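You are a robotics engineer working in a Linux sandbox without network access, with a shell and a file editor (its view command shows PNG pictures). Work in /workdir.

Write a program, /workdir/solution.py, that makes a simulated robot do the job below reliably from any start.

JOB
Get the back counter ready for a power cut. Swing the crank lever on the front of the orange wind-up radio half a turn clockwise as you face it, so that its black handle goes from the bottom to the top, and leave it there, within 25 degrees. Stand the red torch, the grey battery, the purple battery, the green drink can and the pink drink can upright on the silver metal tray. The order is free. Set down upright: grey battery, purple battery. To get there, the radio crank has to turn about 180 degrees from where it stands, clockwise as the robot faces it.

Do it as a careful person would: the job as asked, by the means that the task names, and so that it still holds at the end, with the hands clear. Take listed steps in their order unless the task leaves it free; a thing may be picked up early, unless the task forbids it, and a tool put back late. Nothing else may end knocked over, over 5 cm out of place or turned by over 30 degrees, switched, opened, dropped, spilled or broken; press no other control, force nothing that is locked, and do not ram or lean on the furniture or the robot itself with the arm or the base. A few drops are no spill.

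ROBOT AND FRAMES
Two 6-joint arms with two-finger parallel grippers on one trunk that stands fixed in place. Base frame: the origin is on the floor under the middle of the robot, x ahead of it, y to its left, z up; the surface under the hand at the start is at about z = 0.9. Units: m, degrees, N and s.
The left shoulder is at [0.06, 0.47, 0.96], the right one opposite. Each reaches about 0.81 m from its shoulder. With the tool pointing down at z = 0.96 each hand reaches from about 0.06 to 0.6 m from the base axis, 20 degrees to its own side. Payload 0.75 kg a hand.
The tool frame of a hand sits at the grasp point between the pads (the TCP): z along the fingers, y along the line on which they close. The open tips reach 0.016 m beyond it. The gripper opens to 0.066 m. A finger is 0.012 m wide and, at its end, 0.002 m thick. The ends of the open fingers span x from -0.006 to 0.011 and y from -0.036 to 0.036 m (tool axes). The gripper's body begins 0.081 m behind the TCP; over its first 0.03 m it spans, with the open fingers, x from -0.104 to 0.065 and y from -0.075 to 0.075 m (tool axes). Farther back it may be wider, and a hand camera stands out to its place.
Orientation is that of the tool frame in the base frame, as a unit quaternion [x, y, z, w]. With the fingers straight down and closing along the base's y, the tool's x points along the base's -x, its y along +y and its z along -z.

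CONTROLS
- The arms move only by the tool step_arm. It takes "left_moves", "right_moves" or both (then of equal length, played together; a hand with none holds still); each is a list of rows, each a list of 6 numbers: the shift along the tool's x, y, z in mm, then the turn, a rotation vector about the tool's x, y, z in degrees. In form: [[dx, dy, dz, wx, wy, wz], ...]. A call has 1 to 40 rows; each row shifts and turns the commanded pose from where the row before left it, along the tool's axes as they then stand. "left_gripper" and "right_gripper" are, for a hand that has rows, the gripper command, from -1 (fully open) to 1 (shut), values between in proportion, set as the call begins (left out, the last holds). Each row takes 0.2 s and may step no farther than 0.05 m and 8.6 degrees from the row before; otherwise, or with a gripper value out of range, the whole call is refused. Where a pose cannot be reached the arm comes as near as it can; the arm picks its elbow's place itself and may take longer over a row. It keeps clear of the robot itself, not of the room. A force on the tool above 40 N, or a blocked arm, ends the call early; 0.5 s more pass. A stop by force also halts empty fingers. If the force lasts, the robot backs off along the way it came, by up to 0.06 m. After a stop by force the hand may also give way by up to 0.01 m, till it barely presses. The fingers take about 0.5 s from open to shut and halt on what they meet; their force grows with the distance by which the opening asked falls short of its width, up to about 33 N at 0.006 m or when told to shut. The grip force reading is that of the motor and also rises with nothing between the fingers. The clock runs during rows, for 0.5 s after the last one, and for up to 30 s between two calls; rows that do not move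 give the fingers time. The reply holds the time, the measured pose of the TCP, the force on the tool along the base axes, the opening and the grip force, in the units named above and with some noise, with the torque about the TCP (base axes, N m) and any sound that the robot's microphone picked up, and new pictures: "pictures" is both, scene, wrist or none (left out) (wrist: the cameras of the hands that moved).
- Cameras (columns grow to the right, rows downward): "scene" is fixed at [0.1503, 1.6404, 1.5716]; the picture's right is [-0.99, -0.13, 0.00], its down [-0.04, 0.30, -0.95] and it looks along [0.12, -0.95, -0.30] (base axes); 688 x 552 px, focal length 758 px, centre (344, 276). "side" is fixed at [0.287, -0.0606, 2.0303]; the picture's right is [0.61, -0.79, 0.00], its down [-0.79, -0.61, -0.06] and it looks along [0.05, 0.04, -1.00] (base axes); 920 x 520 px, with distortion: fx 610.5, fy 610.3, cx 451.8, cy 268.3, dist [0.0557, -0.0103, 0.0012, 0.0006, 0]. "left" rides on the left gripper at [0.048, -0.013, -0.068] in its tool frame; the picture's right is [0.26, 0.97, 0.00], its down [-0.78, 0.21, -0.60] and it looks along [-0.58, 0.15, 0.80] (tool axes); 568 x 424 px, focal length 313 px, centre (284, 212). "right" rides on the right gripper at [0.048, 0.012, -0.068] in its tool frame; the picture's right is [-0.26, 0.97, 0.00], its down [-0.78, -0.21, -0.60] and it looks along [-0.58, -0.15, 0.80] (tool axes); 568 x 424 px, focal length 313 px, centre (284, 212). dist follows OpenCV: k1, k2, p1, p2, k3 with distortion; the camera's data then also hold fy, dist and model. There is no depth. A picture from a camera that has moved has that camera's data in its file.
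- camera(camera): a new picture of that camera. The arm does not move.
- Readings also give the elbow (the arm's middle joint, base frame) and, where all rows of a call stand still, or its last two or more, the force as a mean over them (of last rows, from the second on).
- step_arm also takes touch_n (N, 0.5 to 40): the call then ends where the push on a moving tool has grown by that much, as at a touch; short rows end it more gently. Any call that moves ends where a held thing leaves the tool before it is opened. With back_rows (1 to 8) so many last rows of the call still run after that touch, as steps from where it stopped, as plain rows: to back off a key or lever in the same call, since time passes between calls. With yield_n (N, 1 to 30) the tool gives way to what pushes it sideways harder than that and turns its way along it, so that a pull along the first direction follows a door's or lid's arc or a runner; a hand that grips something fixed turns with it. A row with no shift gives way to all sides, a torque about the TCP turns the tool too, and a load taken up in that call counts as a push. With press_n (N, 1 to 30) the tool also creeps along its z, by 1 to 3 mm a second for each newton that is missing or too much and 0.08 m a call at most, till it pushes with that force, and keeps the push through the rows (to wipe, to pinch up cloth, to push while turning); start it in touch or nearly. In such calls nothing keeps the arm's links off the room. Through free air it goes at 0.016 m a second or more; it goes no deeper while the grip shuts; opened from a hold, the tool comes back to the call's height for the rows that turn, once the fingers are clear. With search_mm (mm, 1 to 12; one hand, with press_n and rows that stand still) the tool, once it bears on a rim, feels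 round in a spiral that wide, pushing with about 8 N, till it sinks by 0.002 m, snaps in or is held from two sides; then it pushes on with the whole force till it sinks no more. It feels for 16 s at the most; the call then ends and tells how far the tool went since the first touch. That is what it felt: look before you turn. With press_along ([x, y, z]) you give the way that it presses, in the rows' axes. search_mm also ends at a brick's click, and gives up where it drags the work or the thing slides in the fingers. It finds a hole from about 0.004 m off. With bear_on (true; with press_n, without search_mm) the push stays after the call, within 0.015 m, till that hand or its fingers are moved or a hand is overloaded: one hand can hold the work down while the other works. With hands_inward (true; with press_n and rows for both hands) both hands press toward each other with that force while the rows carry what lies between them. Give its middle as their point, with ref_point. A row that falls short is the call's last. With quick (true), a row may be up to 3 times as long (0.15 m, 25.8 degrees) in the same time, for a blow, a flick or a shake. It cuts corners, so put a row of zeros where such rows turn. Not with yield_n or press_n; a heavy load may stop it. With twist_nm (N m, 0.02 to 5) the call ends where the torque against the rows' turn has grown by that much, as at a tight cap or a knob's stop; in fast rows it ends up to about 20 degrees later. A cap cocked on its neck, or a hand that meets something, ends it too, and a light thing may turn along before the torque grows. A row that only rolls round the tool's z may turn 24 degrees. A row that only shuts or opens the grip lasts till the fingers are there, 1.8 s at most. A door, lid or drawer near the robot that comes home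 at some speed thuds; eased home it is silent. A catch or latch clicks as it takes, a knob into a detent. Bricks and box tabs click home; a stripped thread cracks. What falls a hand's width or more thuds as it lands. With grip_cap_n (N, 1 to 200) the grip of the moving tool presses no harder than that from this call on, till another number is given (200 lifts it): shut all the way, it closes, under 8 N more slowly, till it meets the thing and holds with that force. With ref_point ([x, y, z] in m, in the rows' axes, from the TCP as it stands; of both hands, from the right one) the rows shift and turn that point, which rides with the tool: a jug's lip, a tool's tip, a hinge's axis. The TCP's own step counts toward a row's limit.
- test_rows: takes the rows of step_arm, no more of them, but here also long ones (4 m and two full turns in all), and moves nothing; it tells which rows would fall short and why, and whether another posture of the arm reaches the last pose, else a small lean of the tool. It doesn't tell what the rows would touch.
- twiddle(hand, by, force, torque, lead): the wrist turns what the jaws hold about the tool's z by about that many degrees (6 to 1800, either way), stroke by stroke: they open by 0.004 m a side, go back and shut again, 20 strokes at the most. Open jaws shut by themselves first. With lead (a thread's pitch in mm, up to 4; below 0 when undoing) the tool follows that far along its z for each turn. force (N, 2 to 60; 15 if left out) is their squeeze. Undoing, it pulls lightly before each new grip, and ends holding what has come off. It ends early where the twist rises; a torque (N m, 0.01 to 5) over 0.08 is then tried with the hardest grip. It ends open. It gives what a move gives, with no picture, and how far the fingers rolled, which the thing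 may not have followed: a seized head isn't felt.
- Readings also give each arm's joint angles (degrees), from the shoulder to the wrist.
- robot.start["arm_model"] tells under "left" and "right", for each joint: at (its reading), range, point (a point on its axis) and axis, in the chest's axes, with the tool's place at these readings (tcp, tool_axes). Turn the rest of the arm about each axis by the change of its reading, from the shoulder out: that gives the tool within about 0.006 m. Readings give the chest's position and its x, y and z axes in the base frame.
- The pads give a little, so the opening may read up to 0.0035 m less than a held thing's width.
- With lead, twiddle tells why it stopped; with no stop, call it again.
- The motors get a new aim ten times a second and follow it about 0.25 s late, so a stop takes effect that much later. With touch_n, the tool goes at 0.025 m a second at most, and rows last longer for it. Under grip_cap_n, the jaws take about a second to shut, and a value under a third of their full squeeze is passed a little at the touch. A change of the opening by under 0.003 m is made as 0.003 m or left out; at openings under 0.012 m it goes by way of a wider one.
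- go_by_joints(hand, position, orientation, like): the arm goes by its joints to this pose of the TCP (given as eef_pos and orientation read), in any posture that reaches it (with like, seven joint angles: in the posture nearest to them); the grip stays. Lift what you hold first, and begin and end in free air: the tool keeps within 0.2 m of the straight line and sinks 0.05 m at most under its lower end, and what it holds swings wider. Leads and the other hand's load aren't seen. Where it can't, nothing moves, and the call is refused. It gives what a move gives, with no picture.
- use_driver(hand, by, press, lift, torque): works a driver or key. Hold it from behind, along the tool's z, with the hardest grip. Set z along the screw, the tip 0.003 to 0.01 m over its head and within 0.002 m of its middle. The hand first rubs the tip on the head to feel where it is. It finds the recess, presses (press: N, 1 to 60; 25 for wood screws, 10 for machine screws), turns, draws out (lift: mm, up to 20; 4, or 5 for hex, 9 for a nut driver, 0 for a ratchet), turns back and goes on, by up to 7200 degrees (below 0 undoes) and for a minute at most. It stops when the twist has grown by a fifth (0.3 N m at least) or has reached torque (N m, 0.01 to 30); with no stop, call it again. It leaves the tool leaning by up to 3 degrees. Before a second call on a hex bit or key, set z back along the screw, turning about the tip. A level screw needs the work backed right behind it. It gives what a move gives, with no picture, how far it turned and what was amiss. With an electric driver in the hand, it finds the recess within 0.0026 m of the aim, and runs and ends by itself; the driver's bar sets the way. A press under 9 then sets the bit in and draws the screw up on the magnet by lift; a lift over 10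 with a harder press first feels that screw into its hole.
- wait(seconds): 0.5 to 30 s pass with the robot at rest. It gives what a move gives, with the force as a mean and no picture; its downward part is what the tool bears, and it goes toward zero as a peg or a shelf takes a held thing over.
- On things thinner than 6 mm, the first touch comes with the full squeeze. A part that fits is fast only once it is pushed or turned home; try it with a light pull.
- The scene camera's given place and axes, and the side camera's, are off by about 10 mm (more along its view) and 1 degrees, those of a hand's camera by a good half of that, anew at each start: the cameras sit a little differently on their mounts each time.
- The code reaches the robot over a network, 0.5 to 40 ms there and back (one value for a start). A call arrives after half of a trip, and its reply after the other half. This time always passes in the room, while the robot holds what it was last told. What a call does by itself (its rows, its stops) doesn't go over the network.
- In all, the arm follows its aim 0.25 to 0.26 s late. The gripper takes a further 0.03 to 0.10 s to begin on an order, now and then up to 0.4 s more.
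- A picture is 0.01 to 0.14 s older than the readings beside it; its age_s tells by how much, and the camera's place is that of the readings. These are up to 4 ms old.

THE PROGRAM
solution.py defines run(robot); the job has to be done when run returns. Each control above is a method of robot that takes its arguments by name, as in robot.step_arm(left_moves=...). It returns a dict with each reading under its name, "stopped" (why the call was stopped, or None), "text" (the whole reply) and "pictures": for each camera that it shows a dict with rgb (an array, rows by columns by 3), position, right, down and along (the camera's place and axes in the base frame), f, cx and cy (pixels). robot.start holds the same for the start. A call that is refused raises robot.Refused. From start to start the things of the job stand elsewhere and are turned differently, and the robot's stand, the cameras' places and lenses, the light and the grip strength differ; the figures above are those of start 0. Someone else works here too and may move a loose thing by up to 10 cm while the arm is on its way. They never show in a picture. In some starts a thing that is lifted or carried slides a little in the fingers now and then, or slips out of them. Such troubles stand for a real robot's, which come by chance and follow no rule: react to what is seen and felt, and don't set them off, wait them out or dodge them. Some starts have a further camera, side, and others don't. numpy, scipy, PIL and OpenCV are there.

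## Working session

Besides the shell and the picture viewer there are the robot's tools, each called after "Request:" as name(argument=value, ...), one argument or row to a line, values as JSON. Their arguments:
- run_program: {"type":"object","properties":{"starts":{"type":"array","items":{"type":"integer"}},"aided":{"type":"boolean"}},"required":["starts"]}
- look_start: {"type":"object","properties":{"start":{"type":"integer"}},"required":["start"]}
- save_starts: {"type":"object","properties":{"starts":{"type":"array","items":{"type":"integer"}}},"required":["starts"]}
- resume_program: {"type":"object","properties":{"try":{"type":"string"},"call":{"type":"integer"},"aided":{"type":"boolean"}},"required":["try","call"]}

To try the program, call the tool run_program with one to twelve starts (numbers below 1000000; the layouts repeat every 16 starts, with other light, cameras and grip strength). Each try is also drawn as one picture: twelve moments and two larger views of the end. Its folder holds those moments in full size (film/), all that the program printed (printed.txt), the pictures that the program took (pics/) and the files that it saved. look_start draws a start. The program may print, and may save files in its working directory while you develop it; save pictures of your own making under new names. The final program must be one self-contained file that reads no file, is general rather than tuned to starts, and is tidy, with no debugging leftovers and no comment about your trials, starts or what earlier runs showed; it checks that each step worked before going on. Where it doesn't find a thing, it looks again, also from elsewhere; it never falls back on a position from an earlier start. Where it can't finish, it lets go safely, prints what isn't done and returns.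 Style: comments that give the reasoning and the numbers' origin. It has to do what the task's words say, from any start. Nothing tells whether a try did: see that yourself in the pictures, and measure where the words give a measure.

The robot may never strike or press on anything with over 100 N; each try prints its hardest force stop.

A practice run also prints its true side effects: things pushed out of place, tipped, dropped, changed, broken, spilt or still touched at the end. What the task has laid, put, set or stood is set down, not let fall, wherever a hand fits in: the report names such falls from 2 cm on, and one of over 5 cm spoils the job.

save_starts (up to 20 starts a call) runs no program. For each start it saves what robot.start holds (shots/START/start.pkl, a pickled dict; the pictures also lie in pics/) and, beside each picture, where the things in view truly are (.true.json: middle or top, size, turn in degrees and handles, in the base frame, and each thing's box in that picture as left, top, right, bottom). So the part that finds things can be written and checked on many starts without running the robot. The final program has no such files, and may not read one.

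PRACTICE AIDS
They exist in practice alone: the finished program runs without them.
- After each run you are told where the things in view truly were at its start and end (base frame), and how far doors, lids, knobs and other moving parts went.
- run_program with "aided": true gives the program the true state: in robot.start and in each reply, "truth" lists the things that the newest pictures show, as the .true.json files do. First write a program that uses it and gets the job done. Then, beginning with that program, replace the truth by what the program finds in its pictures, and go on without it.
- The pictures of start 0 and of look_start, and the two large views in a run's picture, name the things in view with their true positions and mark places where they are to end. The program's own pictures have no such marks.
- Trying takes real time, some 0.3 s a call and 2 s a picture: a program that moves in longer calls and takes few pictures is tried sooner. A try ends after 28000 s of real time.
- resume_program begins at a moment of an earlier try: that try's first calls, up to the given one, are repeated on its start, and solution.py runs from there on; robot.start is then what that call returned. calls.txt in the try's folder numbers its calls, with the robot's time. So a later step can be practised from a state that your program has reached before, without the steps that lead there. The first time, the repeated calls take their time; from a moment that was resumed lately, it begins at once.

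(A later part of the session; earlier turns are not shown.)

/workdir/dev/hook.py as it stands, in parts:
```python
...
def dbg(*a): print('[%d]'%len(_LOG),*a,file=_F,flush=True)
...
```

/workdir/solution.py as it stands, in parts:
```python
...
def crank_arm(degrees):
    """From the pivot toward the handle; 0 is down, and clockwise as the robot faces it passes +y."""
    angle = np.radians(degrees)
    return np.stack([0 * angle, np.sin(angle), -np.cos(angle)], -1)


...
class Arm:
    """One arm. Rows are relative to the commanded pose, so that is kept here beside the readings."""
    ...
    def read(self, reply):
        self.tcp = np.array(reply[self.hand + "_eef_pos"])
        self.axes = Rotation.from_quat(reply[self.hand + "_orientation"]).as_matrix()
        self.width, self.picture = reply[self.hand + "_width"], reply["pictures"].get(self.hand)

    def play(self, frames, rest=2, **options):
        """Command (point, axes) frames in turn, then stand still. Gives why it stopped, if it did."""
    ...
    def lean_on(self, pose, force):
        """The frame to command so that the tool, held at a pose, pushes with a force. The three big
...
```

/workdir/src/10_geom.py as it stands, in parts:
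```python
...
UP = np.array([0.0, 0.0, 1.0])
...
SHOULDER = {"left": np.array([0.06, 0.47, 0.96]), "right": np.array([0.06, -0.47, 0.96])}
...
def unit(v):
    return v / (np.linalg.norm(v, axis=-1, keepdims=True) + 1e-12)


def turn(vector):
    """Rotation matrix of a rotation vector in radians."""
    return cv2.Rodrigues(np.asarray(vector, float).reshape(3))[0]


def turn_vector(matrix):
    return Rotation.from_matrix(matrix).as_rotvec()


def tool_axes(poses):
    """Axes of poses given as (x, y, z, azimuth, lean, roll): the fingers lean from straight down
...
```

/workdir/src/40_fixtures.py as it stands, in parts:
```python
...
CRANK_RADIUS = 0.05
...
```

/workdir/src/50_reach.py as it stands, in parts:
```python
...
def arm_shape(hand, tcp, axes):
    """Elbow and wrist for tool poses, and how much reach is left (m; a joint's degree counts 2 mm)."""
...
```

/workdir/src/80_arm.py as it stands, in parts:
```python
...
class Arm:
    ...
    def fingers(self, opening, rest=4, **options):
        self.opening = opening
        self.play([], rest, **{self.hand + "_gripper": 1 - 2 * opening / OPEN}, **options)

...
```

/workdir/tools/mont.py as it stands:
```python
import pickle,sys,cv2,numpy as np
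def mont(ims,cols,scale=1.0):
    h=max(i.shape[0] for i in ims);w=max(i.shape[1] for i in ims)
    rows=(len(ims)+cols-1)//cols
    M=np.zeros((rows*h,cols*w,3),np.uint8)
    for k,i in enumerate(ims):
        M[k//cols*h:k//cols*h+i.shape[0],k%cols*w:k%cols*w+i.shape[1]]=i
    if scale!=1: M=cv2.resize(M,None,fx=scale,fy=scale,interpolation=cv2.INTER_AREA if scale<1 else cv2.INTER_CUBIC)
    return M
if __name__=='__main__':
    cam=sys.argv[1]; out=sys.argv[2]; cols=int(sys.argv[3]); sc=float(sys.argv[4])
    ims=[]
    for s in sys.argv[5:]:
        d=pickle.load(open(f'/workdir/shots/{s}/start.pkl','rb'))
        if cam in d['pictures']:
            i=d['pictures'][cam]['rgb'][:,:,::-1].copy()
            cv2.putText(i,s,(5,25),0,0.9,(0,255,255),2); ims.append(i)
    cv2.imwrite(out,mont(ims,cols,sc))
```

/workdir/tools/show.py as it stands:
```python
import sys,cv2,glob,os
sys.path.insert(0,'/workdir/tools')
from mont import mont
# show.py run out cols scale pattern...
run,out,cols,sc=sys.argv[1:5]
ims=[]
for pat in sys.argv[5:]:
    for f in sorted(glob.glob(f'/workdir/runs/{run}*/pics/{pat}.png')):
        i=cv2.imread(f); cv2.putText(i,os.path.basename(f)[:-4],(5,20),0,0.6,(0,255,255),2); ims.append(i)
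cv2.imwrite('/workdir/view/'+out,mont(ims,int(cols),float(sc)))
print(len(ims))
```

```bash
cd /workdir && grep "wind" runs/011_start4/trace.txt | cut -c1-150 | sed 's/stroke\/wind//' | head -40; mkdir -p exp; cat > tools/exp.sh <<'E'
#!/bin/bash
# exp.sh FILE : sources + hook + an experiment that defines _run(robot)
cd /workdir; cat src/[0-9]*.py dev/hook.py exp/$1.py > solution.py; python -m py_compile solution.py && echo built
E
chmod +x tools/exp.sh
cat > exp/c1.py <<'E'

def _ang():
    t=[t for t in _T.get('truth',[]) if t['name']=='radio crank']
    return t[0]['now'] if t else None
def _run(robot):
    arm=Arm(robot,'left'); arm.opening=.027
    arm.play([],1,pictures='wrist'); dbg('ang',_ang())
    p,A=arm.command
    base=arm.tcp.copy()
    # ramp upward, with the joints' give modelled
    pose=np.r_[arm.tcp,-10,70,74]
    for f in (5,10,14,17,20,22,24,26,28,30):
        pose[:3]=arm.tcp
        a=_ang()
        st=arm.play([arm.lean_on(pose,f*crank_arm(a+90))],2,pictures='wrist')
        L=_T['last']; dbg('f',f,'ang',_ang(),'torque',L['left_wrist_torque'],L['left_joint angles'])
        if st: break
    arm.play([(arm.tcp,arm.axes)],2,pictures='both')
    a=_ang()
    for n in (15,22,30):
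        r=robot.step_arm(left_moves=[[0]*6]*12,press_n=n,press_along=list(arm.axes.T@crank_arm(a+90)),pictures='wrist')
        arm.read(r); a=_ang(); dbg('press',n,'ang',a,arm.tcp,r['left_ft_force'],r['text'][r['text'].find('stops so far'):][:600])
E
tools/exp.sh c1
```

```text
[27]    l  t94 (623 151 929.8) lag (-1.1 -9.2 -4.7) r0.8 F 12,-13,0 w28.5 g2 ang -2 push [-9.  9.  4.] [-13.  52.  -1.]
[28]    l  t95 (622 155 930.7) lag (-7.4 -18.3 -7.6) r1.6 F 5,-12,-1 w28.9 g4 ang 3 push [-4. 13.  4.] [-15.  50.   0.]
[29]    l  t96 (623 161 930.9) lag (-9.2 -21.1 -12.8) r2.0 F 12,-19,-1 w29.3 g4 ang 7 push [-5. 15.  6.] [-15.  50.   4.]
[30]    l  t97 (624 170 932.3) lag (-9.7 -20.2 -19.7) r2.1 F 12,-19,-2 w28.9 g4 ang 14 push [-5. 14.  8.] [-15.  50.  10.]
[31]    l  t98 (626 176 936.2) lag (-8.3 -19.2 -26.9) r2.6 F 14,-19,-6 w28.9 g4 ang 22 push [-9. 16. 11.] [-15.  50.  18.]
[32]    l  t99 (627 186 943.1) lag (-8.6 -15.8 -34.3) r3.6 F 7,-11,-10 w29.3 g4 ang 30 push [-7. 13. 13.] [-12.  50.  28.]
[33]    l  t101 (629 194 954.7) lag (-4.2 -10.1 -37.8) r3.7 F 17,-17,-9 w28.9 g3 ang 43 push [-12.  12.  15.] [-9. 53. 44.]
[34]    l  t102 (630 198 968.5) lag (-0.7 -6.0 -42.0) r3.9 F 18,-12,-11 w28.9 g3 ang 57 push [-16.  11.  16.] [-6. 55. 62.]
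[35]    l  t104 (629 199 991.7) lag (2.7 -0.7 -36.5) r3.2 F 22,-15,-10 w28.9 g7 ang 73 push [-15.   7.  13.] [-5. 58. 82.]
[47]    l  t132 (619 193 993.6) lag (-1.8 2.8 -15.4) r1.6 F -10,10,-6 w27.7 g2 ang 101 push [ 4. -3.  5.] [ -5.  60. -67.]
[48]    l  t132 (619 192 994.4) lag (-1.2 4.2 -21.7) r2.5 F -11,10,-9 w27.7 g3 ang 102 push [ 2. -3.  7.] [ -5.  60. -66.]
[49]    l  t133 (622 192 1000.7) lag (2.3 5.9 -21.9) r2.8 F 6,-4,-4 w28.5 g4 ang 103 push [-4. -1.  8.] [ -5.  63. -65.]
[50]    l  t134 (623 189 1005.2) lag (3.9 7.3 -22.1) r2.7 F 7,-3,-4 w28.5 g4 ang 110 push [-6. -1.  8.] [ -5.  65. -58.]
[51]    l  t135 (622 188 1005.1) lag (3.9 9.6 -25.3) r2.5 F -0,5,-8 w27.7 g2 ang 116 push [-4. -3.  9.] [ -5.  65. -52.]
[52]    l  t136 (623 187 1006.9) lag (4.7 10.5 -27.5) r2.9 F -4,10,-10 w28.1 g3 ang 117 push [-5. -3.  9.] [ -5.  65. -51.]
[53]    l  t137 (622 185 1009.6) lag (5.2 11.5 -27.4) r3.0 F -7,12,-10 w28.5 g4 ang 119 push [-5. -4.  9.] [ -5.  65. -49.]
[54]    l  t138 (622 183 1011.8) lag (5.3 12.1 -26.8) r3.2 F -4,11,-10 w28.1 g3 ang 123 push [-5. -5.  9.] [ -5.  65. -45.]
[55]    l  t139 (622 182 1013.4) lag (5.4 13.6 -26.3) r3.0 F -6,11,-8 w28.5 g4 ang 127 push [-3. -6.  9.] [ -5.  65. -42.]
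[56]    l  t140 (622 178 1019.2) lag (5.9 12.7 -22.3) r3.0 F -7,12,-8 w28.1 g3 ang 129 push [-4. -5.  7.] [ -5.  65. -39.]
[57]    l  t141 (620 172 1024.8) lag (4.5 11.5 -14.9) r2.0 F -12,15,-6 w27.7 g2 ang 138 push [-1. -6.  5.] [ -5.  65. -32.]
[58]    l  t142 (620 164 1030.8) lag (3.8 11.1 -7.9) r1.6 F -16,18,-4 w28.1 g3 ang 147 push [ 2. -7.  2.] [ -5.  65. -23.]
[59]    l  t144 (619 158 1032.2) lag (3.9 13.7 -5.1) r1.9 F -14,15,-1 w28.1 g3 ang 158 push [  5. -10.   1.] [ -5.  65. -13.]
[60]    l  t144 (619 150 1034.0) lag (5.7 16.3 -2.1) r1.6 F -14,19,-1 w28.1 g3 ang 165 push [  4. -11.   1.] [-5. 65. -7.]
[61]    l  t146 (618 140 1034.5) lag (6.3 16.2 3.3) r1.8 F -14,17,2 w28.1 g2 ang 174 push [  3. -11.  -1.] [-5. 65.  2.]
built
```

Request:
resume_program(
  try="011_start13",
  call=56,
  aided=true,
)

```text
start 13: the program ran to its end; ended at 146 s after 15 calls; force stops 10, the hardest at 40 N; side effects: radio crank is still touched; picture: runs/012_start13/film.png
truly, at the start (base frame, m): radio crank middle [0.707, 0.09, 0.961], turned to 0.0 degrees (shut 0.0, open 360.0); torch battery middle [0.55, -0.272, 0.93], turned -109.0 degrees; baking tray middle [0.486, 0.162, 0.909], turned 19.0 degrees; torch middle [0.511, -0.193, 0.975], turned -20.0 degrees; torch battery middle [0.59, -0.151, 0.93], turned -27.0 degrees; drink can middle [0.358, 0.552, 0.967], turned 108.0 degrees; drink can middle [0.414, 0.413, 0.967], turned -176.0 degrees; wind-up radio power switch middle [0.72, 0.2, 1.035], turned to 0.0 degrees (shut 0.0, open 90.0)
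truly, at the end (base frame, m): radio crank middle [0.707, 0.102, 1.005], turned to 150.0 degrees (shut 0.0, open 360.0); torch battery middle [0.55, -0.272, 0.93], turned -109.0 degrees; baking tray middle [0.485, 0.171, 0.909], turned 22.0 degrees; torch middle [0.511, -0.193, 0.975], turned -20.0 degrees; torch battery middle [0.59, -0.151, 0.93], turned -27.0 degrees; drink can middle [0.358, 0.552, 0.967], turned 108.0 degrees; drink can middle [0.414, 0.413, 0.967], turned -176.0 degrees; wind-up radio power switch middle [0.72, 0.2, 1.035], turned to 0.0 degrees (shut 0.0, open 90.0); pod key middle [0.615, 0.448, 0.904], turned -72.0 degrees; pod key middle [0.616, 0.504, 0.904], turned -78.0 degrees
truly, parts that move: radio crank turns from 0 (shut) to 360 (open) degrees: 0 at the start, -0.1 to 150 on the way, 150 at the end; wind-up radio power switch turns from 0 (shut) to 90 (open) degrees: 0 at the start, 0 to 0 on the way, 0 at the end
calls 16 time 145.9 cpu 1
```

```bash
cd /workdir && cut -c1-520 runs/012_start13/trace.txt; ls runs/012_start13/pics | head -30
```

```text
[1] STOPPED  (left hand): the arm was blocked (hand on something outside); the commanded pose is now the m
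[2]    l run/_run t129 (686 149 962.8) lag (0.4 -0.2 1.2) r0.5 F 2,-2,0 w28.3 g3
[2] ang 65.1
[3]    l run/_run t131 (687 148 963.8) lag (-2.6 -3.6 -14.1) r1.0 F -4,-1,-3 w29.0 g5
[3] f 5 ang 65.7 torque [0.14, -0.09, 0.32] [33.3, 43.0, 0.0, 68.0, -89.2, 22.2, 23.9]
[4]    l run/_run t132 (687 148 963.7) lag (-5.3 -6.8 -30.5) r2.5 F -8,-0,-8 w28.8 g4
[4] f 10 ang 65.7 torque [0.07, -0.06, 0.34] [33.3, 43.0, 0.0, 67.9, -89.1, 22.1, 23.5]
[5]    l run/_run t133 (687 148 963.5) lag (-7.0 -9.7 -42.9) r3.6 F -5,-2,-13 w28.6 g4
[5] f 14 ang 65.8 torque [0.05, 0.0, 0.04] [33.2, 43.1, 0.0, 67.9, -88.9, 21.8, 23.4]
[6]    l run/_run t134 (688 148 964.1) lag (-7.6 -11.7 -51.3) r4.4 F -3,-3,-16 w29.2 g5
[6] f 17 ang 66.2 torque [-0.15, 0.05, -0.35] [33.1, 43.1, 0.0, 67.8, -89.1, 21.4, 23.8]
[7]    l run/_run t135 (691 150 968.4) lag (-6.7 -12.1 -57.2) r4.9 F -3,-4,-17 w29.2 g5
[7] f 20 ang 72.5 torque [-0.01, -0.02, -0.12] [32.8, 43.1, 0.0, 67.3, -89.0, 21.4, 23.4]
[8]    l run/_run t136 (695 152 974.9) lag (-4.0 -10.2 -65.0) r5.3 F -1,-5,-20 w29.0 g5
[8] f 22 ang 81.4 torque [0.24, -0.3, 0.25] [32.4, 43.1, 0.0, 66.1, -86.7, 21.2, 21.0]
[9]    l run/_run t137 (697 151 981.4) lag (-1.5 -7.3 -75.7) r6.6 F -9,1,-23 w29.4 g6
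[9] f 24 ang 89.5 torque [0.1, -0.56, -0.4] [32.3, 43.1, 0.0, 64.6, -82.5, 21.2, 16.2]
[10]    l run/_run t139 (698 148 988.9) lag (1.0 -3.4 -83.8) r7.4 F -12,0,-22 w29.8 g7
[10] f 26 ang 98.2 torque [-0.12, -0.82, 0.2] [32.6, 43.1, 0.0, 63.0, -78.2, 22.0, 12.1]
[11]    l run/_run t140 (698 141 1002.8) lag (5.7 -0.5 -84.3) r6.8 F 6,-8,-22 w27.4 g0
[11] f 28 ang 112.4 torque [-0.1, -0.2, 0.53] [33.2, 43.0, 0.0, 61.2, -76.9, 22.6, 11.1]
[12]    l run/_run t141 (696 128 1022.5) lag (13.3 6.5 -79.6) r6.7 F 17,-6,-24 w28.9 g5
[12] f 30 ang 138.1 torque [-0.16, -0.37, -0.38] [34.2, 43.0, 0.0, 57.6, -69.6, 23.6, 2.6]
[13]    l run/_run t142 (696 128 1022.8) lag (0.1 -0.4 0.3) r0.7 F 1,-4,1 w28.3 g3
[14] STOPPED  (left hand): the force on the tool passed its limit at 40 N (the readings are from after the 
[14] press 15 ang 142.9 [0.698 0.124 1.024] [7.9, -9.1, 1.0] stops so far: 10, the hardest at 40 N
stopped in row 4 (left hand): the force on the tool passed its limit at 40 N (the readings are from after the stop); the commanded pose is now the measured one
[15] STOPPED  (left hand): the force on the tool passed its limit at 40 N (the readings are from after the 
[15] press 22 ang 146.2 [0.697 0.122 1.025] [2.0, -5.1, 0.8] stops so far: 11, the hardest at 40 N
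stopped in row 4 (left hand): the force on the tool passed its limit at 40 N (the readings are from after the stop); the commanded pose is now the measured one
[16] STOPPED  (left hand): the force on the tool passed its limit at 40 N (the readings are from after the 
[16] press 30 ang 150.0 [0.697 0.118 1.026] [16.2, -15.5, 4.1] stops so far: 12, the hardest at 40 N
stopped in row 4 (left hand): the force on the tool passed its limit at 40 N (the readings are from after the stop); the commanded pose is now the measured one
074_left.json
074_left.png
075_left.json
075_left.png
076_left.json
076_left.png
077_left.json
077_left.png
078_left.json
078_left.png
079_left.json
079_left.png
080_left.json
080_left.png
082_left.json
082_left.png
083_left.json
083_left.png
084_left.json
084_left.png
085_left.json
085_left.png
086_left.json
086_left.png
086_scene.json
086_scene.png
087_left.json
087_left.png
088_left.json
088_left.png
```

```bash
cd /workdir && python tools/show.py 012 a.png 3 0.8 '074_left' '079_left' '081_left' '083_left' '085_left' '089_left'
```

```text
5
```

View /workdir/view/a.png

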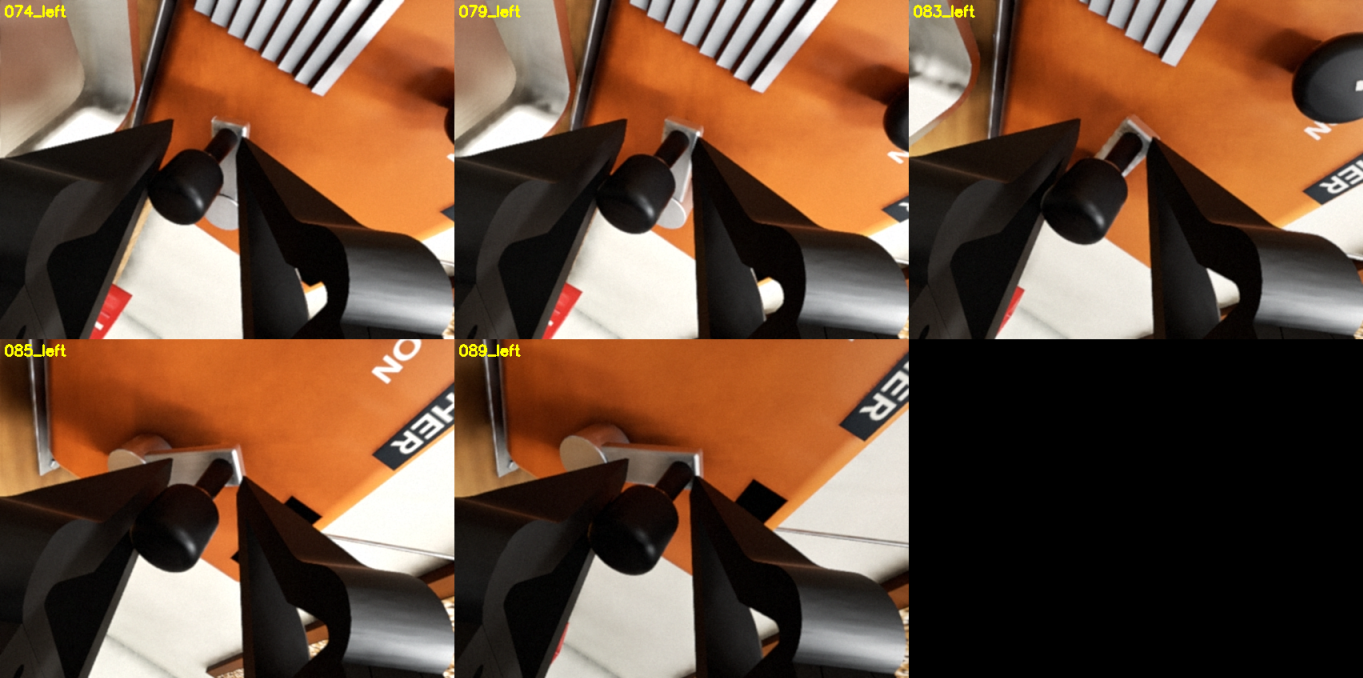

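```bash
cd /workdir && cat > exp/c2.py <<'E'

def _ang():
    t=[t for t in _T.get('truth',[]) if t['name']=='radio crank']
    return t[0]['now'] if t else None
def _run(robot):
    arm=Arm(robot,'left'); arm.opening=.027
    # back out by 10 mm, then on to the top
    ori=[-10,70,74]
    arm.play([(arm.tcp+[-.012,0,0],tool_axes(np.r_[0,0,0,ori]))],2,pictures='wrist'); dbg('ang',_ang())
    for f in (5,10,14,17,20,22,24,24,24,24,24,22,20,20,20,20):
        a=_ang()
        if a>170: break
        p=np.r_[.678,arm.tcp[1:],ori]
        st=arm.play([arm.lean_on(p,f*crank_arm(a+95))],1,pictures='wrist'); dbg('f',f,'ang',_ang())
    arm.play([(arm.tcp,arm.axes)],2)
    arm.fingers(0,5,grip_cap_n=200)
    def up(f,rest=1): return arm.play([arm.lean_on(np.r_[arm.tcp,ori],f*UP)],rest)
    dbg('slow ramp')
    for f in range(16,36,2):
        if up(f): break
    arm.play([(arm.tcp,arm.axes)],2)
    for f in (26,30,34):
        dbg('fast',f); up(f,3); dbg(_T['last']['text'][_T['last']['text'].find('stops so far'):][:100]); arm.play([(arm.tcp,arm.axes)],2)
    for n in (15,25):
      for k in range(2):
        r=robot.step_arm(left_moves=[[0]*6]*15,press_n=n,press_along=list(arm.axes.T@UP),bear_on=True)
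        arm.read(r); dbg('press',n,arm.tcp,r['left_ft_force'],r['left_finger_force'],r['text'][r['text'].find('stops so far'):][:600])
E
tools/exp.sh c2
```

```text
built
```

Request:
resume_program(
  try="011_start13",
  call=56,
  aided=true,
)

```text
start 13: the program ran to its end; ended at 174 s after 40 calls; force stops 0; side effects: none; picture: runs/013_start13/film.png
truly, at the start (base frame, m): radio crank middle [0.707, 0.09, 0.961], turned to 0.0 degrees (shut 0.0, open 360.0); torch battery middle [0.55, -0.272, 0.93], turned -109.0 degrees; baking tray middle [0.486, 0.162, 0.909], turned 19.0 degrees; torch middle [0.511, -0.193, 0.975], turned -20.0 degrees; torch battery middle [0.59, -0.151, 0.93], turned -27.0 degrees; drink can middle [0.358, 0.552, 0.967], turned 108.0 degrees; drink can middle [0.414, 0.413, 0.967], turned -176.0 degrees; wind-up radio power switch middle [0.72, 0.2, 1.035], turned to 0.0 degrees (shut 0.0, open 90.0)
truly, at the end (base frame, m): radio crank middle [0.707, 0.111, 0.975], turned to 65.1 degrees (shut 0.0, open 360.0); torch battery middle [0.55, -0.272, 0.93], turned -109.0 degrees; baking tray middle [0.485, 0.171, 0.909], turned 22.0 degrees; torch middle [0.511, -0.193, 0.975], turned -20.0 degrees; torch battery middle [0.59, -0.151, 0.93], turned -27.0 degrees; drink can middle [0.358, 0.552, 0.967], turned 108.0 degrees; drink can middle [0.414, 0.413, 0.967], turned -176.0 degrees; wind-up radio power switch middle [0.72, 0.2, 1.035], turned to 0.0 degrees (shut 0.0, open 90.0)
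truly, parts that move: radio crank turns from 0 (shut) to 360 (open) degrees: 0 at the start, 0 to 65.1 on the way, 65.1 at the end; wind-up radio power switch turns from 0 (shut) to 90 (open) degrees: 0 at the start, 0 to 0 on the way, 0 at the end; pod key cabinet door turns from 0 (shut) to 105 (open) degrees: 0 at the start, 0 to 0 on the way, 0 at the end
calls 41 time 174.3 cpu 1
```

```bash
cd /workdir && cut -c1-330 runs/013_start13/trace.txt | sed 's/run\/_run//'
```

```text
[1] STOPPED  (left hand): the arm was blocked (hand on something outside); the commanded pose is now the m
[2]    l  t130 (680 154 956.9) lag (5.6 5.2 -4.7) r0.7 F 21,-10,-3 w27.8 g2
[2] ang 65.0
[3]    l  t131 (682 156 958.4) lag (1.3 -0.4 -13.7) r0.7 F 13,-8,-6 w27.2 g0
[3] f 5 ang 65.0
[4]    l  t132 (683 159 963.6) lag (-0.1 -1.7 -25.3) r2.0 F 11,-10,-9 w27.6 g1
[4] f 10 ang 65.1
[5]    l  t133 (685 165 967.2) lag (1.0 -2.1 -39.2) r2.9 F 22,-14,-15 w28.1 g3
[5] f 14 ang 65.1
[6]    l  t134 (688 173 1004.5) lag (2.2 -1.2 -14.5) r0.6 F 19,-13,-5 w27.2 g0
[6] f 17 ang 65.1
[7]    l  t135 (684 185 1044.3) lag (1.0 -0.5 -21.9) r1.8 F -2,0,-8 w27.2 g0
[7] f 20 ang 65.1
[8]    l  t136 (682 202 1091.4) lag (1.9 0.9 -21.3) r1.6 F -0,-1,-7 w27.2 g0
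[8] f 22 ang 65.1
[9]    l  t137 (678 220 1145.7) lag (3.2 -1.4 -20.5) r1.7 F -1,1,-9 w27.2 g0
[9] f 24 ang 65.1
[10]    l  t138 (672 242 1200.5) lag (3.5 -0.4 -19.8) r1.3 F -2,1,-10 w27.2 g0
[10] f 24 ang 65.1
[11]    l  t139 (664 265 1256.3) lag (2.8 -1.3 -17.7) r1.5 F -1,-0,-9 w27.2 g0
[11] f 24 ang 65.1
[12]    l  t141 (647 296 1330.7) lag (-6.6 5.0 3.6) r0.8 F -23,9,-20 w27.2 g0
[12] f 24 ang 65.1
[13]    l  t142 (641 311 1364.4) lag (-2.4 -11.6 -33.1) r1.5 F -6,1,-3 w27.2 g0
[13] f 24 ang 65.1
[14]    l  t142 (642 311 1364.0) lag (-1.4 -23.5 -61.4) r1.9 F -10,3,-8 w27.2 g0
[14] f 22 ang 65.1
[15]    l  t143 (643 310 1361.4) lag (-3.1 -22.4 -58.2) r2.2 F -6,1,-0 w27.2 g0
[15] f 20 ang 65.1
[16]    l  t144 (657 306 1337.4) lag (10.1 -26.4 -79.6) r1.0 F 22,-7,15 w27.2 g0
[16] f 20 ang 65.1
[17]    l  t145 (660 303 1313.0) lag (10.6 -23.9 -79.8) r0.9 F 29,-10,21 w27.2 g0
[17] f 20 ang 65.1
[18]    l  t146 (663 299 1289.1) lag (11.9 -25.0 -79.0) r0.8 F 28,-10,18 w27.2 g0
[18] f 20 ang 65.1
[19]    l  t148 (672 275 1221.4) lag (8.9 -24.2 -67.7) r1.3 F 15,-7,9 w27.2 g0
[20]    l _run/fingers t149 (672 275 1222.1) lag (9.0 -24.3 -67.0) r1.7 F 13,-6,9 w0.0 g21
[20] slow ramp
[21]    l _run/up t150 (666 255 1201.5) lag (9.2 -26.1 -69.3) r1.4 F 15,-10,6 w0.0 g21
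[22]    l _run/up t151 (659 236 1191.6) lag (8.0 -25.3 -64.9) r1.4 F 12,-7,6 w0.0 g21
[23]    l _run/up t152 (651 217 1189.8) lag (7.4 -26.8 -62.8) r1.9 F 12,-5,6 w0.0 g20
[24]    l _run/up t153 (640 199 1189.3) lag (6.3 -27.6 -67.1) r1.4 F -4,5,-2 w0.0 g21
[25]    l _run/up t154 (629 182 1188.1) lag (7.6 -27.3 -73.1) r0.4 F -6,8,-6 w0.0 g21
[26]    l _run/up t155 (618 166 1189.9) lag (8.4 -29.2 -75.1) r0.4 F 1,2,-5 w0.0 g21
[27]    l _run/up t156 (607 152 1196.2) lag (9.6 -29.4 -75.5) r0.4 F 3,1,-4 w0.0 g21
[28]    l _run/up t157 (595 138 1199.6) lag (10.2 -31.5 -82.9) r0.5 F -1,3,-10 w0.0 g21
[29]    l _run/up t158 (582 126 1205.9) lag (10.7 -32.5 -84.2) r0.9 F 2,-0,-6 w0.0 g22
[30]    l _run/up t159 (567 116 1215.8) lag (10.0 -32.9 -84.3) r0.8 F 1,1,-8 w0.0 g22
[31]    l  t160 (572 90 1163.9) lag (5.3 -26.1 -51.9) r2.7 F 3,-2,7 w0.0 g21
[31] fast 26
[32]    l _run/up t162 (562 78 1179.3) lag (3.4 -26.7 -58.9) r1.7 F -14,18,-8 w0.0 g21
[32] stops so far: 9, the hardest at 40 N
[33]    l  t163 (568 49 1128.4) lag (6.1 -28.3 -50.9) r2.7 F 4,-4,6 w0.0 g21
[33] fast 30
[34]    l _run/up t164 (559 37 1159.3) lag (3.9 -28.3 -58.3) r2.1 F -14,22,-7 w0.0 g21
[34] stops so far: 9, the hardest at 40 N
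[35]    l  t166 (566 10 1105.4) lag (6.6 -26.8 -53.9) r2.1 F -2,3,4 w0.0 g21
[35] fast 34
[36]    l _run/up t167 (556 1 1151.1) lag (4.8 -27.8 -59.8) r2.0 F -15,25,-8 w0.0 g21
[36] stops so far: 9, the hardest at 40 N
[37]    l  t168 (562 -27 1092.0) lag (6.0 -27.2 -59.1) r1.5 F -17,24,-3 w0.0 g20
[38] press 15 [ 0.562 -0.029  1.173] [-10.9, 21.0, -5.4] 20.6 stops so far: 9, the hardest at 40 N
[39] press 15 [ 0.562 -0.027  1.181] [-3.1, 8.1, 2.0] 20.6 stops so far: 9, the hardest at 40 N
[40] press 25 [ 0.561 -0.027  1.183] [-1.6, 6.9, 2.4] 20.9 stops so far: 9, the hardest at 40 N
[41] press 25 [ 0.56  -0.026  1.185] [-0.8, 5.0, 2.6] 21.0 stops so far: 9, the hardest at 40 N
```

```bash
cd /workdir && python - <<'E'
import pickle
L=pickle.load(open('runs/013_start13/log.pkl','rb'))
for k in (10,11,12,13,15,18,37):
    t=L[k][2]['text']; print(k,t[t.find('chest axes'):][60:],'|',[x for x in L[k][2] if x not in L[0][2]], L[k][2]['left_joint angles'])
E
```

```text
10 0]]
stops so far: 9, the hardest at 40 N | [] [22.8, 20.6, 0.0, 52.7, -24.1, 33.9, -48.1]
11 0]]
stops so far: 9, the hardest at 40 N | [] [19.9, 20.9, 0.0, 38.1, -14.8, 44.7, -58.9]
12 0]]
stops so far: 9, the hardest at 40 N | ['left hand out of reach, approached as far as the arm can'] [18.2, 29.4, 0.0, 15.0, -10.4, 58.3, -64.5]
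13 0]]
stops so far: 9, the hardest at 40 N | ['left hand out of reach, approached as far as the arm can'] [18.2, 29.3, 0.0, 15.2, -10.3, 58.2, -64.8]
15 0]]
stops so far: 9, the hardest at 40 N | [] [18.2, 29.6, 0.0, 19.6, -10.4, 55.9, -64.3]
18 0]]
stops so far: 9, the hardest at 40 N | ['left_mean force', 'right_mean force'] [21.4, 19.2, 0.0, 62.2, -29.5, 25.3, -41.7]
37 0]]
stops so far: 9, the hardest at 40 N | ['left_mean force', 'left_still pressing with', 'right_mean force'] [56.0, 50.5, 0.0, 20.3, -61.4, 51.7, -9.0]
```

```bash
cd /workdir && python - <<'E'
import pickle,glob
L=pickle.load(open('runs/013_start13/log.pkl','rb'))
for k in (12,13,37):
    print({a:b for a,b in L[k][2].items() if 'reach' in a or 'press' in a}); print([l for l in L[k][2]['text'].split('\n') if 'reach' in l or 'press' in l])
keys={}
for f in glob.glob('runs/0*/log.pkl'):
    try: L=pickle.load(open(f,'rb'))
    except Exception as e: continue
    if not isinstance(L,list): continue
    for e in L:
        try: r=e[2]
        except Exception: continue
        if isinstance(r,dict):
            for a in r: 
                if a not in keys: keys[a]=(f[5:18],str(r[a])[:150])
for a,b in keys.items():
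    if not a.startswith(('left_','right_')) or 'reach' in a: print(a,b)
E
```

```text
{'left hand out of reach, approached as far as the arm can': 'row 1 (row 1: the arm is stretched; short by 0.004 m and 0.0 degrees)'}
['left hand out of reach, approached as far as the arm can: row 1 (row 1: the arm is stretched; short by 0.004 m and 0.0 degrees)']
{'left hand out of reach, approached as far as the arm can': 'row 1 (row 1: the arm is stretched; short by 0.03 m and 1.0 degrees)'}
['left hand out of reach, approached as far as the arm can: row 1 (row 1: the arm is stretched; short by 0.03 m and 1.0 degrees)']
{'left_still pressing with': 15}
['left_still pressing with: 15']
stopped ('012_start13/l', 'stopped in row 2 (left hand): the arm was blocked (hand on something outside); the commanded pose is now the measured one')
text ('012_start13/l', 'time: 128.7\nleft_eef_pos: [0.6861, 0.1488, 0.9616]\nleft_orientation: [0.548, 0.615, 0.303, 0.48]\nleft_ft_force: [-7.4, 5.3, 0.5]\nleft_wrist_torque: [0')
time ('012_start13/l', '128.7')
left joints allow a turn about the tool's z of ('012_start13/l', '[190.0, -150.0]')
chest position ('012_start13/l', '[0.0, 0.0001, 0.9601]')
chest axes ('012_start13/l', '[[1.0, 0.0, 0.0], [0.0, 1.0, 0.0], [0.0, 0.0, 1.0]]')
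stops so far ('012_start13/l', '9, the hardest at 40 N')
stopped in row 2 (left hand) ('012_start13/l', 'the arm was blocked (hand on something outside); the commanded pose is now the measured one')
truth ('012_start13/l', "[{'name': 'radio crank', 'centre': [0.707, 0.111, 0.975], 'handles': [[0.673, 0.135, 0.964]], 'moves': 'turns', 'axis': [1.0, 0.0, 0.0], 'pivot': [0.7")
pictures ('012_start13/l', '{}')
arm_model ('012_start13/l', "{'left': {'at': [49.53, 5.98, 0.0, 64.88, 0.03, 109.89, 49.45], 'range': [[-175.0, 175.0], [-104.0, 70.0], [0.0, 0.0], [2.0, 178.0], [-175.0, 175.0], ")
stopped in row 4 (left hand) ('012_start13/l', 'the force on the tool passed its limit at 40 N (the readings are from after the stop); the commanded pose is now the measured one')
right joints allow a turn about the tool's z of ('010_start4/lo', '[170.0, -170.0]')
stopped in row 3 (left hand) ('010_start4/lo', 'the force on the tool passed its limit at 40 N (the readings are from after the stop); the commanded pose is now the measured one')
left hand out of reach, approached as far as the arm can ('011_start11/l', 'row 3 (row 3: joint 5 at its end (1 is at the shoulder); short by 0.008 m and 0.0 degrees)')
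right hand out of reach, approached as far as the arm can ('011_start13/l', 'row 3 (row 3: joint 5 at its end (1 is at the shoulder); short by 0.01 m and 0.0 degrees)')
stopped in row 5 (left hand) ('011_start13/l', 'the force on the tool passed its limit at 40 N (the readings are from after the stop); the commanded pose is now the measured one')
stopped in row 5 (right hand) ('011_start4/lo', 'the held thing left the tool; the commanded pose is now the measured one')
```

```bash
cd /workdir && python - <<'E'
import pickle,glob
for f in sorted(glob.glob('runs/01[01]*/log.pkl')):
    L=pickle.load(open(f,'rb'))
    for k,e in enumerate(L):
        for a,b in e[2].items():
            if 'out of reach' in a:
                h=a.split()[0]; print(f[5:16],k+1,h,b[:150],L[k-1][2][h+'_joint angles'],e[2][h+'_joint angles'])
E
awk -v a=117 -v b=124 -F'[][]' '$2>=a&&$2<=b' runs/011_start13/trace.txt | cut -c1-150
```

```text
011_start11 2 left row 3 (row 3: joint 5 at its end (1 is at the shoulder); short by 0.008 m and 0.0 degrees) [60.7, 22.1, 0.0, 49.0, 0.1, 109.8, 60.6] [60.6, 29.8, 0.0, 24.6, 0.0, 124.8, 60.7]
011_start13 2 left row 4 (row 4: joint 5 at its end (1 is at the shoulder); short by 0.007 m and 0.0 degrees) [49.5, 6.0, 0.0, 64.9, 0.0, 109.9, 49.5] [49.6, 13.1, 0.0, 40.8, 0.2, 125.9, 49.5]
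011_start13 6 right row 3 (row 3: joint 5 at its end (1 is at the shoulder); short by 0.01 m and 0.0 degrees) [60.8, 22.9, 0.0, 47.6, 0.0, 110.2, 60.6] [60.8, 30.6, 0.0, 23.4, -0.1, 125.3, 60.7]
011_start13 117 left row 13 (row 13: joint 6 at its end (1 is at the shoulder); short by 0.002 m and 3.0 degrees) [37.9, 26.3, 0.0, 92.0, -112.7, 29.4, 123.5] [36.8, 28.1, 0.0, 88.4, -109.0, 27.9, 175.7]
011_start13 141 left row 17 (row 17: joint 5 at its end (1 is at the shoulder); short by 0.01 m and 3.0 degrees) [45.4, 31.5, 0.0, 82.1, -95.2, 29.9, 72.7] [54.2, 36.3, 0.0, 18.1, -35.3, 124.5, -12.0]
011_start13 143 left row 12 (row 12: joint 5 at its end (1 is at the shoulder); short by 0.004 m and 2.0 degrees) [54.2, 36.3, 0.0, 18.1, -35.3, 124.5, -12.0] [73.8, -7.1, 0.0, 62.0, -37.4, 125.1, 5.0]
011_start2/ 6 right row 4 (row 4: joint 5 at its end (1 is at the shoulder); short by 0.013 m and 0.0 degrees) [37.0, -4.5, 0.0, 72.4, 0.0, 112.6, 36.9] [37.0, 1.4, 0.0, 52.6, 0.1, 125.4, 36.9]
[117]    l swing_crank/stroke t228 (620 161 1011.0) lag (-9.7 2.2 11.1) r33.9 F -16,11,1 w45.7 g0
[118]    l swing_crank/stroke t229 (637 157 1006.0) lag (-9.9 0.9 10.8) r33.6 F -16,11,1 w45.7 g0
[119]    l settle/shift t230 (646 159 998.3) lag (-9.0 4.2 11.7) r33.7 F -17,9,2 w45.7 g0
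[120]    l settle/shift t231 (647 159 994.3) lag (-9.2 6.4 10.2) r33.5 F -15,10,3 w45.7 g0
[121]    l swing_crank/stroke t233 (676 152 986.4) lag (-9.9 5.5 10.6) r33.6 F -19,10,2 w45.7 g0
[122]    l stroke/fingers t236 (677 151 986.5) lag (-9.3 4.5 10.7) r33.5 F -7,2,4 w21.6 g17
[123]    l stroke/fingers t238 (677 152 985.6) lag (-9.4 5.0 9.8) r33.3 F -0,1,-1 w26.6 g0
[124]    l stroke/wind t239 (666 142 979.1) lag (-10.4 -8.6 -25.1) r34.5 F -1,2,-9 w26.6 g0 ang 89 push [12. -1.  6.] [-10.  72. -81.]
```

```bash
cd /workdir && cat > exp/c3.py <<'E'

def _ang():
    t=[t for t in _T.get('truth',[]) if t['name']=='radio crank']
    return t[0]['now'] if t else None
def _run(robot):
    arm=Arm(robot,'left'); arm.opening=.027
    arm.fingers(0,5,grip_cap_n=200,pictures='wrist')
    a0=_ang(); p0,A0=arm.tcp.copy(),arm.axes.copy()
    centre=p0-CRANK_RADIUS*crank_arm(a0)
    def lean(point,axes,force):
        elbow, wrist, _ = arm_shape(arm.hand, point, axes); p=point
        shoulder = SHOULDER[arm.hand]
        side = np.cross(UP, unit((wrist - shoulder) * [1, 1, 0]))
        for joint, axis, stiffness in ((elbow, side, 250), (shoulder, side, 190), (shoulder, UP, 210)):
            give = turn(axis * (np.cross(p - joint, force) @ axis) / stiffness)
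            point, axes = joint + give @ (point - joint), give @ axes
        return point, axes
    def step(f,d):
        a=_ang(); R=turn([np.radians(a-a0+d),0,0])
        # twist only in orientation; the point stays where it is read
        st=arm.play([lean(arm.tcp,R@A0,f*crank_arm(a+90))],2,pictures='wrist')
        L=_T['last']; _,y,z=arm.tcp-centre
        dbg('f',f,'d',d,'true',_ang(),'bypos %.1f'%np.degrees(np.arctan2(y,-z)),'handrot',(np.degrees(turn_vector(arm.axes@A0.T))+[a0,0,0]).round(1),'torque',L['left_wrist_torque'],L['left_joint angles'])
        return st
    for f,d in [(0,0),(0,3),(0,6),(0,9),(8,0),(12,0),(14,0),(14,3),(14,6),(14,9),(14,9),(14,9),(14,12),(14,12),(16,9),(16,9)]:
        if _ang()>115: break
        step(f,d)
E
tools/exp.sh c3
```

```text
built
```

Request:
resume_program(
  try="011_start13",
  call=56,
  aided=true,
)

```text
start 13: the program ran to its end; ended at 144 s after 12 calls; force stops 0; side effects: radio crank is still touched; picture: runs/014_start13/film.png
truly, at the start (base frame, m): radio crank middle [0.707, 0.09, 0.961], turned to 0.0 degrees (shut 0.0, open 360.0); torch battery middle [0.55, -0.272, 0.93], turned -109.0 degrees; baking tray middle [0.486, 0.162, 0.909], turned 19.0 degrees; torch middle [0.511, -0.193, 0.975], turned -20.0 degrees; torch battery middle [0.59, -0.151, 0.93], turned -27.0 degrees; drink can middle [0.358, 0.552, 0.967], turned 108.0 degrees; drink can middle [0.414, 0.413, 0.967], turned -176.0 degrees; wind-up radio power switch middle [0.72, 0.2, 1.035], turned to 0.0 degrees (shut 0.0, open 90.0)
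truly, at the end (base frame, m): radio crank middle [0.707, 0.109, 0.999], turned to 125.6 degrees (shut 0.0, open 360.0); torch battery middle [0.55, -0.272, 0.93], turned -109.0 degrees; baking tray middle [0.485, 0.171, 0.909], turned 22.0 degrees; torch middle [0.511, -0.193, 0.975], turned -20.0 degrees; torch battery middle [0.59, -0.151, 0.93], turned -27.0 degrees; drink can middle [0.358, 0.552, 0.967], turned 108.0 degrees; drink can middle [0.414, 0.413, 0.967], turned -176.0 degrees; wind-up radio power switch middle [0.72, 0.2, 1.035], turned to 0.0 degrees (shut 0.0, open 90.0); pod key middle [0.615, 0.448, 0.904], turned -72.0 degrees; pod key middle [0.616, 0.504, 0.904], turned -78.0 degrees; pod key middle [0.616, 0.561, 0.904], turned -84.0 degrees
truly, parts that move: radio crank turns from 0 (shut) to 360 (open) degrees: 0 at the start, 0 to 125.6 on the way, 125.6 at the end; wind-up radio power switch turns from 0 (shut) to 90 (open) degrees: 0 at the start, 0 to 0 on the way, 0 at the end
calls 13 time 143.6 cpu 1
```

```bash
cd /workdir && cut -c1-330 runs/014_start13/trace.txt | sed 's/_run\/step//'
```

```text
[1] STOPPED  (left hand): the arm was blocked (hand on something outside); the commanded pose is now the m
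[2]    l _run/fingers t130 (686 148 962.2) lag (0.4 -0.3 0.6) r0.5 F 3,-3,0 w23.9 g28
[3]    l  t132 (687 148 962.2) lag (0.2 -0.1 0.0) r0.2 F -8,3,2 w23.9 g28
[3] f 0 d 0 true 66.9 bypos 66.9 handrot [66.8 -0.  -0.1] torque [-0.13, -0.48, -0.32] [33.4, 43.1, 0.0, 67.7, -87.2, 22.4, 21.9]
[4]    l  t133 (686 149 963.0) lag (-0.8 0.5 0.8) r0.9 F -15,11,0 w23.9 g28
[4] f 0 d 3 true 67.5 bypos 67.9 handrot [69.   0.1  0. ] torque [-0.21, -0.86, 0.19] [33.6, 43.1, 0.0, 67.2, -84.5, 23.4, 17.4]
[5]    l  t134 (686 150 965.5) lag (-0.3 1.0 2.5) r1.0 F -15,10,-1 w23.6 g28
[5] f 0 d 6 true 70.4 bypos 71.0 handrot [72.6 -0.2 -0.1] torque [-0.23, -0.88, 0.08] [33.9, 43.2, 0.0, 66.5, -82.3, 25.0, 11.8]
[6]    l  t135 (685 151 968.7) lag (-0.4 0.8 3.2) r0.6 F -13,11,-2 w23.2 g28
[6] f 0 d 9 true 73.8 bypos 74.8 handrot [79.  -0.3  0.1] torque [-0.16, -0.89, -0.22] [34.6, 43.6, 0.0, 64.6, -78.2, 28.3, 1.8]
[7]    l  t136 (687 150 967.6) lag (-1.8 -3.8 -26.7) r2.8 F 3,-9,-7 w23.3 g28
[7] f 8 d 0 true 73.8 bypos 73.4 handrot [74.9 -0.4  0.6] torque [0.25, -0.85, 0.18] [34.3, 43.6, 0.0, 65.2, -80.4, 26.9, 8.0]
[8]    l  t137 (687 150 967.5) lag (-4.5 -5.2 -38.6) r3.8 F -20,5,-11 w23.6 g28
[8] f 12 d 0 true 73.8 bypos 73.3 handrot [74.2  0.   0.3] torque [0.32, -1.17, 0.27] [34.2, 43.5, 0.0, 65.2, -79.3, 26.3, 7.4]
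[9]    l  t138 (687 150 967.5) lag (-5.4 -6.3 -45.0) r4.5 F -25,9,-12 w23.8 g27
[9] f 14 d 0 true 73.8 bypos 73.3 handrot [74.3  0.1  0.3] torque [0.25, -1.16, -0.08] [34.1, 43.5, 0.0, 65.2, -79.1, 26.3, 7.2]
[10]    l  t140 (686 151 969.0) lag (-6.0 -5.7 -43.4) r3.6 F -23,11,-14 w23.6 g28
[10] f 14 d 3 true 75.3 bypos 75.1 handrot [76.1 -0.2  0.2] torque [-0.04, -0.7, -0.5] [34.3, 43.5, 0.0, 64.9, -78.8, 27.1, 5.2]
[11]    l  t141 (686 151 974.2) lag (-4.9 -4.8 -39.8) r3.8 F -24,13,-13 w23.5 g28
[11] f 14 d 6 true 81.0 bypos 81.1 handrot [80.9 -0.2 -0.1] torque [0.01, -0.95, -0.69] [34.7, 43.5, 0.0, 63.6, -75.6, 29.1, -2.7]
[12]    l  t142 (686 153 992.2) lag (-3.6 -1.7 -27.7) r2.7 F -31,18,-10 w22.0 g28
[12] f 14 d 9 true 101.5 bypos 101.6 handrot [88.9 -1.1  0.4] torque [0.06, -0.81, -0.77] [35.7, 43.5, 0.0, 60.5, -72.9, 34.3, -13.6]
[13]    l  t144 (684 147 1014.6) lag (0.6 -0.7 -22.0) r1.6 F -18,19,-14 w20.3 g29
[13] f 14 d 9 true 125.6 bypos 126.3 handrot [108.   -1.9  -0. ] torque [-0.05, -0.57, -0.45] [38.2, 46.4, 0.0, 51.7, -70.3, 44.5, -36.3]
```

```bash
cd /workdir && ls runs/014_start13/pics/*_left.png | tail -13 | xargs -n1 basename | tr '\n' ' '; python tools/show.py 014 a.png 3 0.8 '074_left' '078_left' '081_left' '083_left' '084_left' '085_left'
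```

```text
074_left.png 075_left.png 076_left.png 077_left.png 078_left.png 080_left.png 081_left.png 082_left.png 083_left.png 084_left.png 085_left.png 086_left.png 6
```

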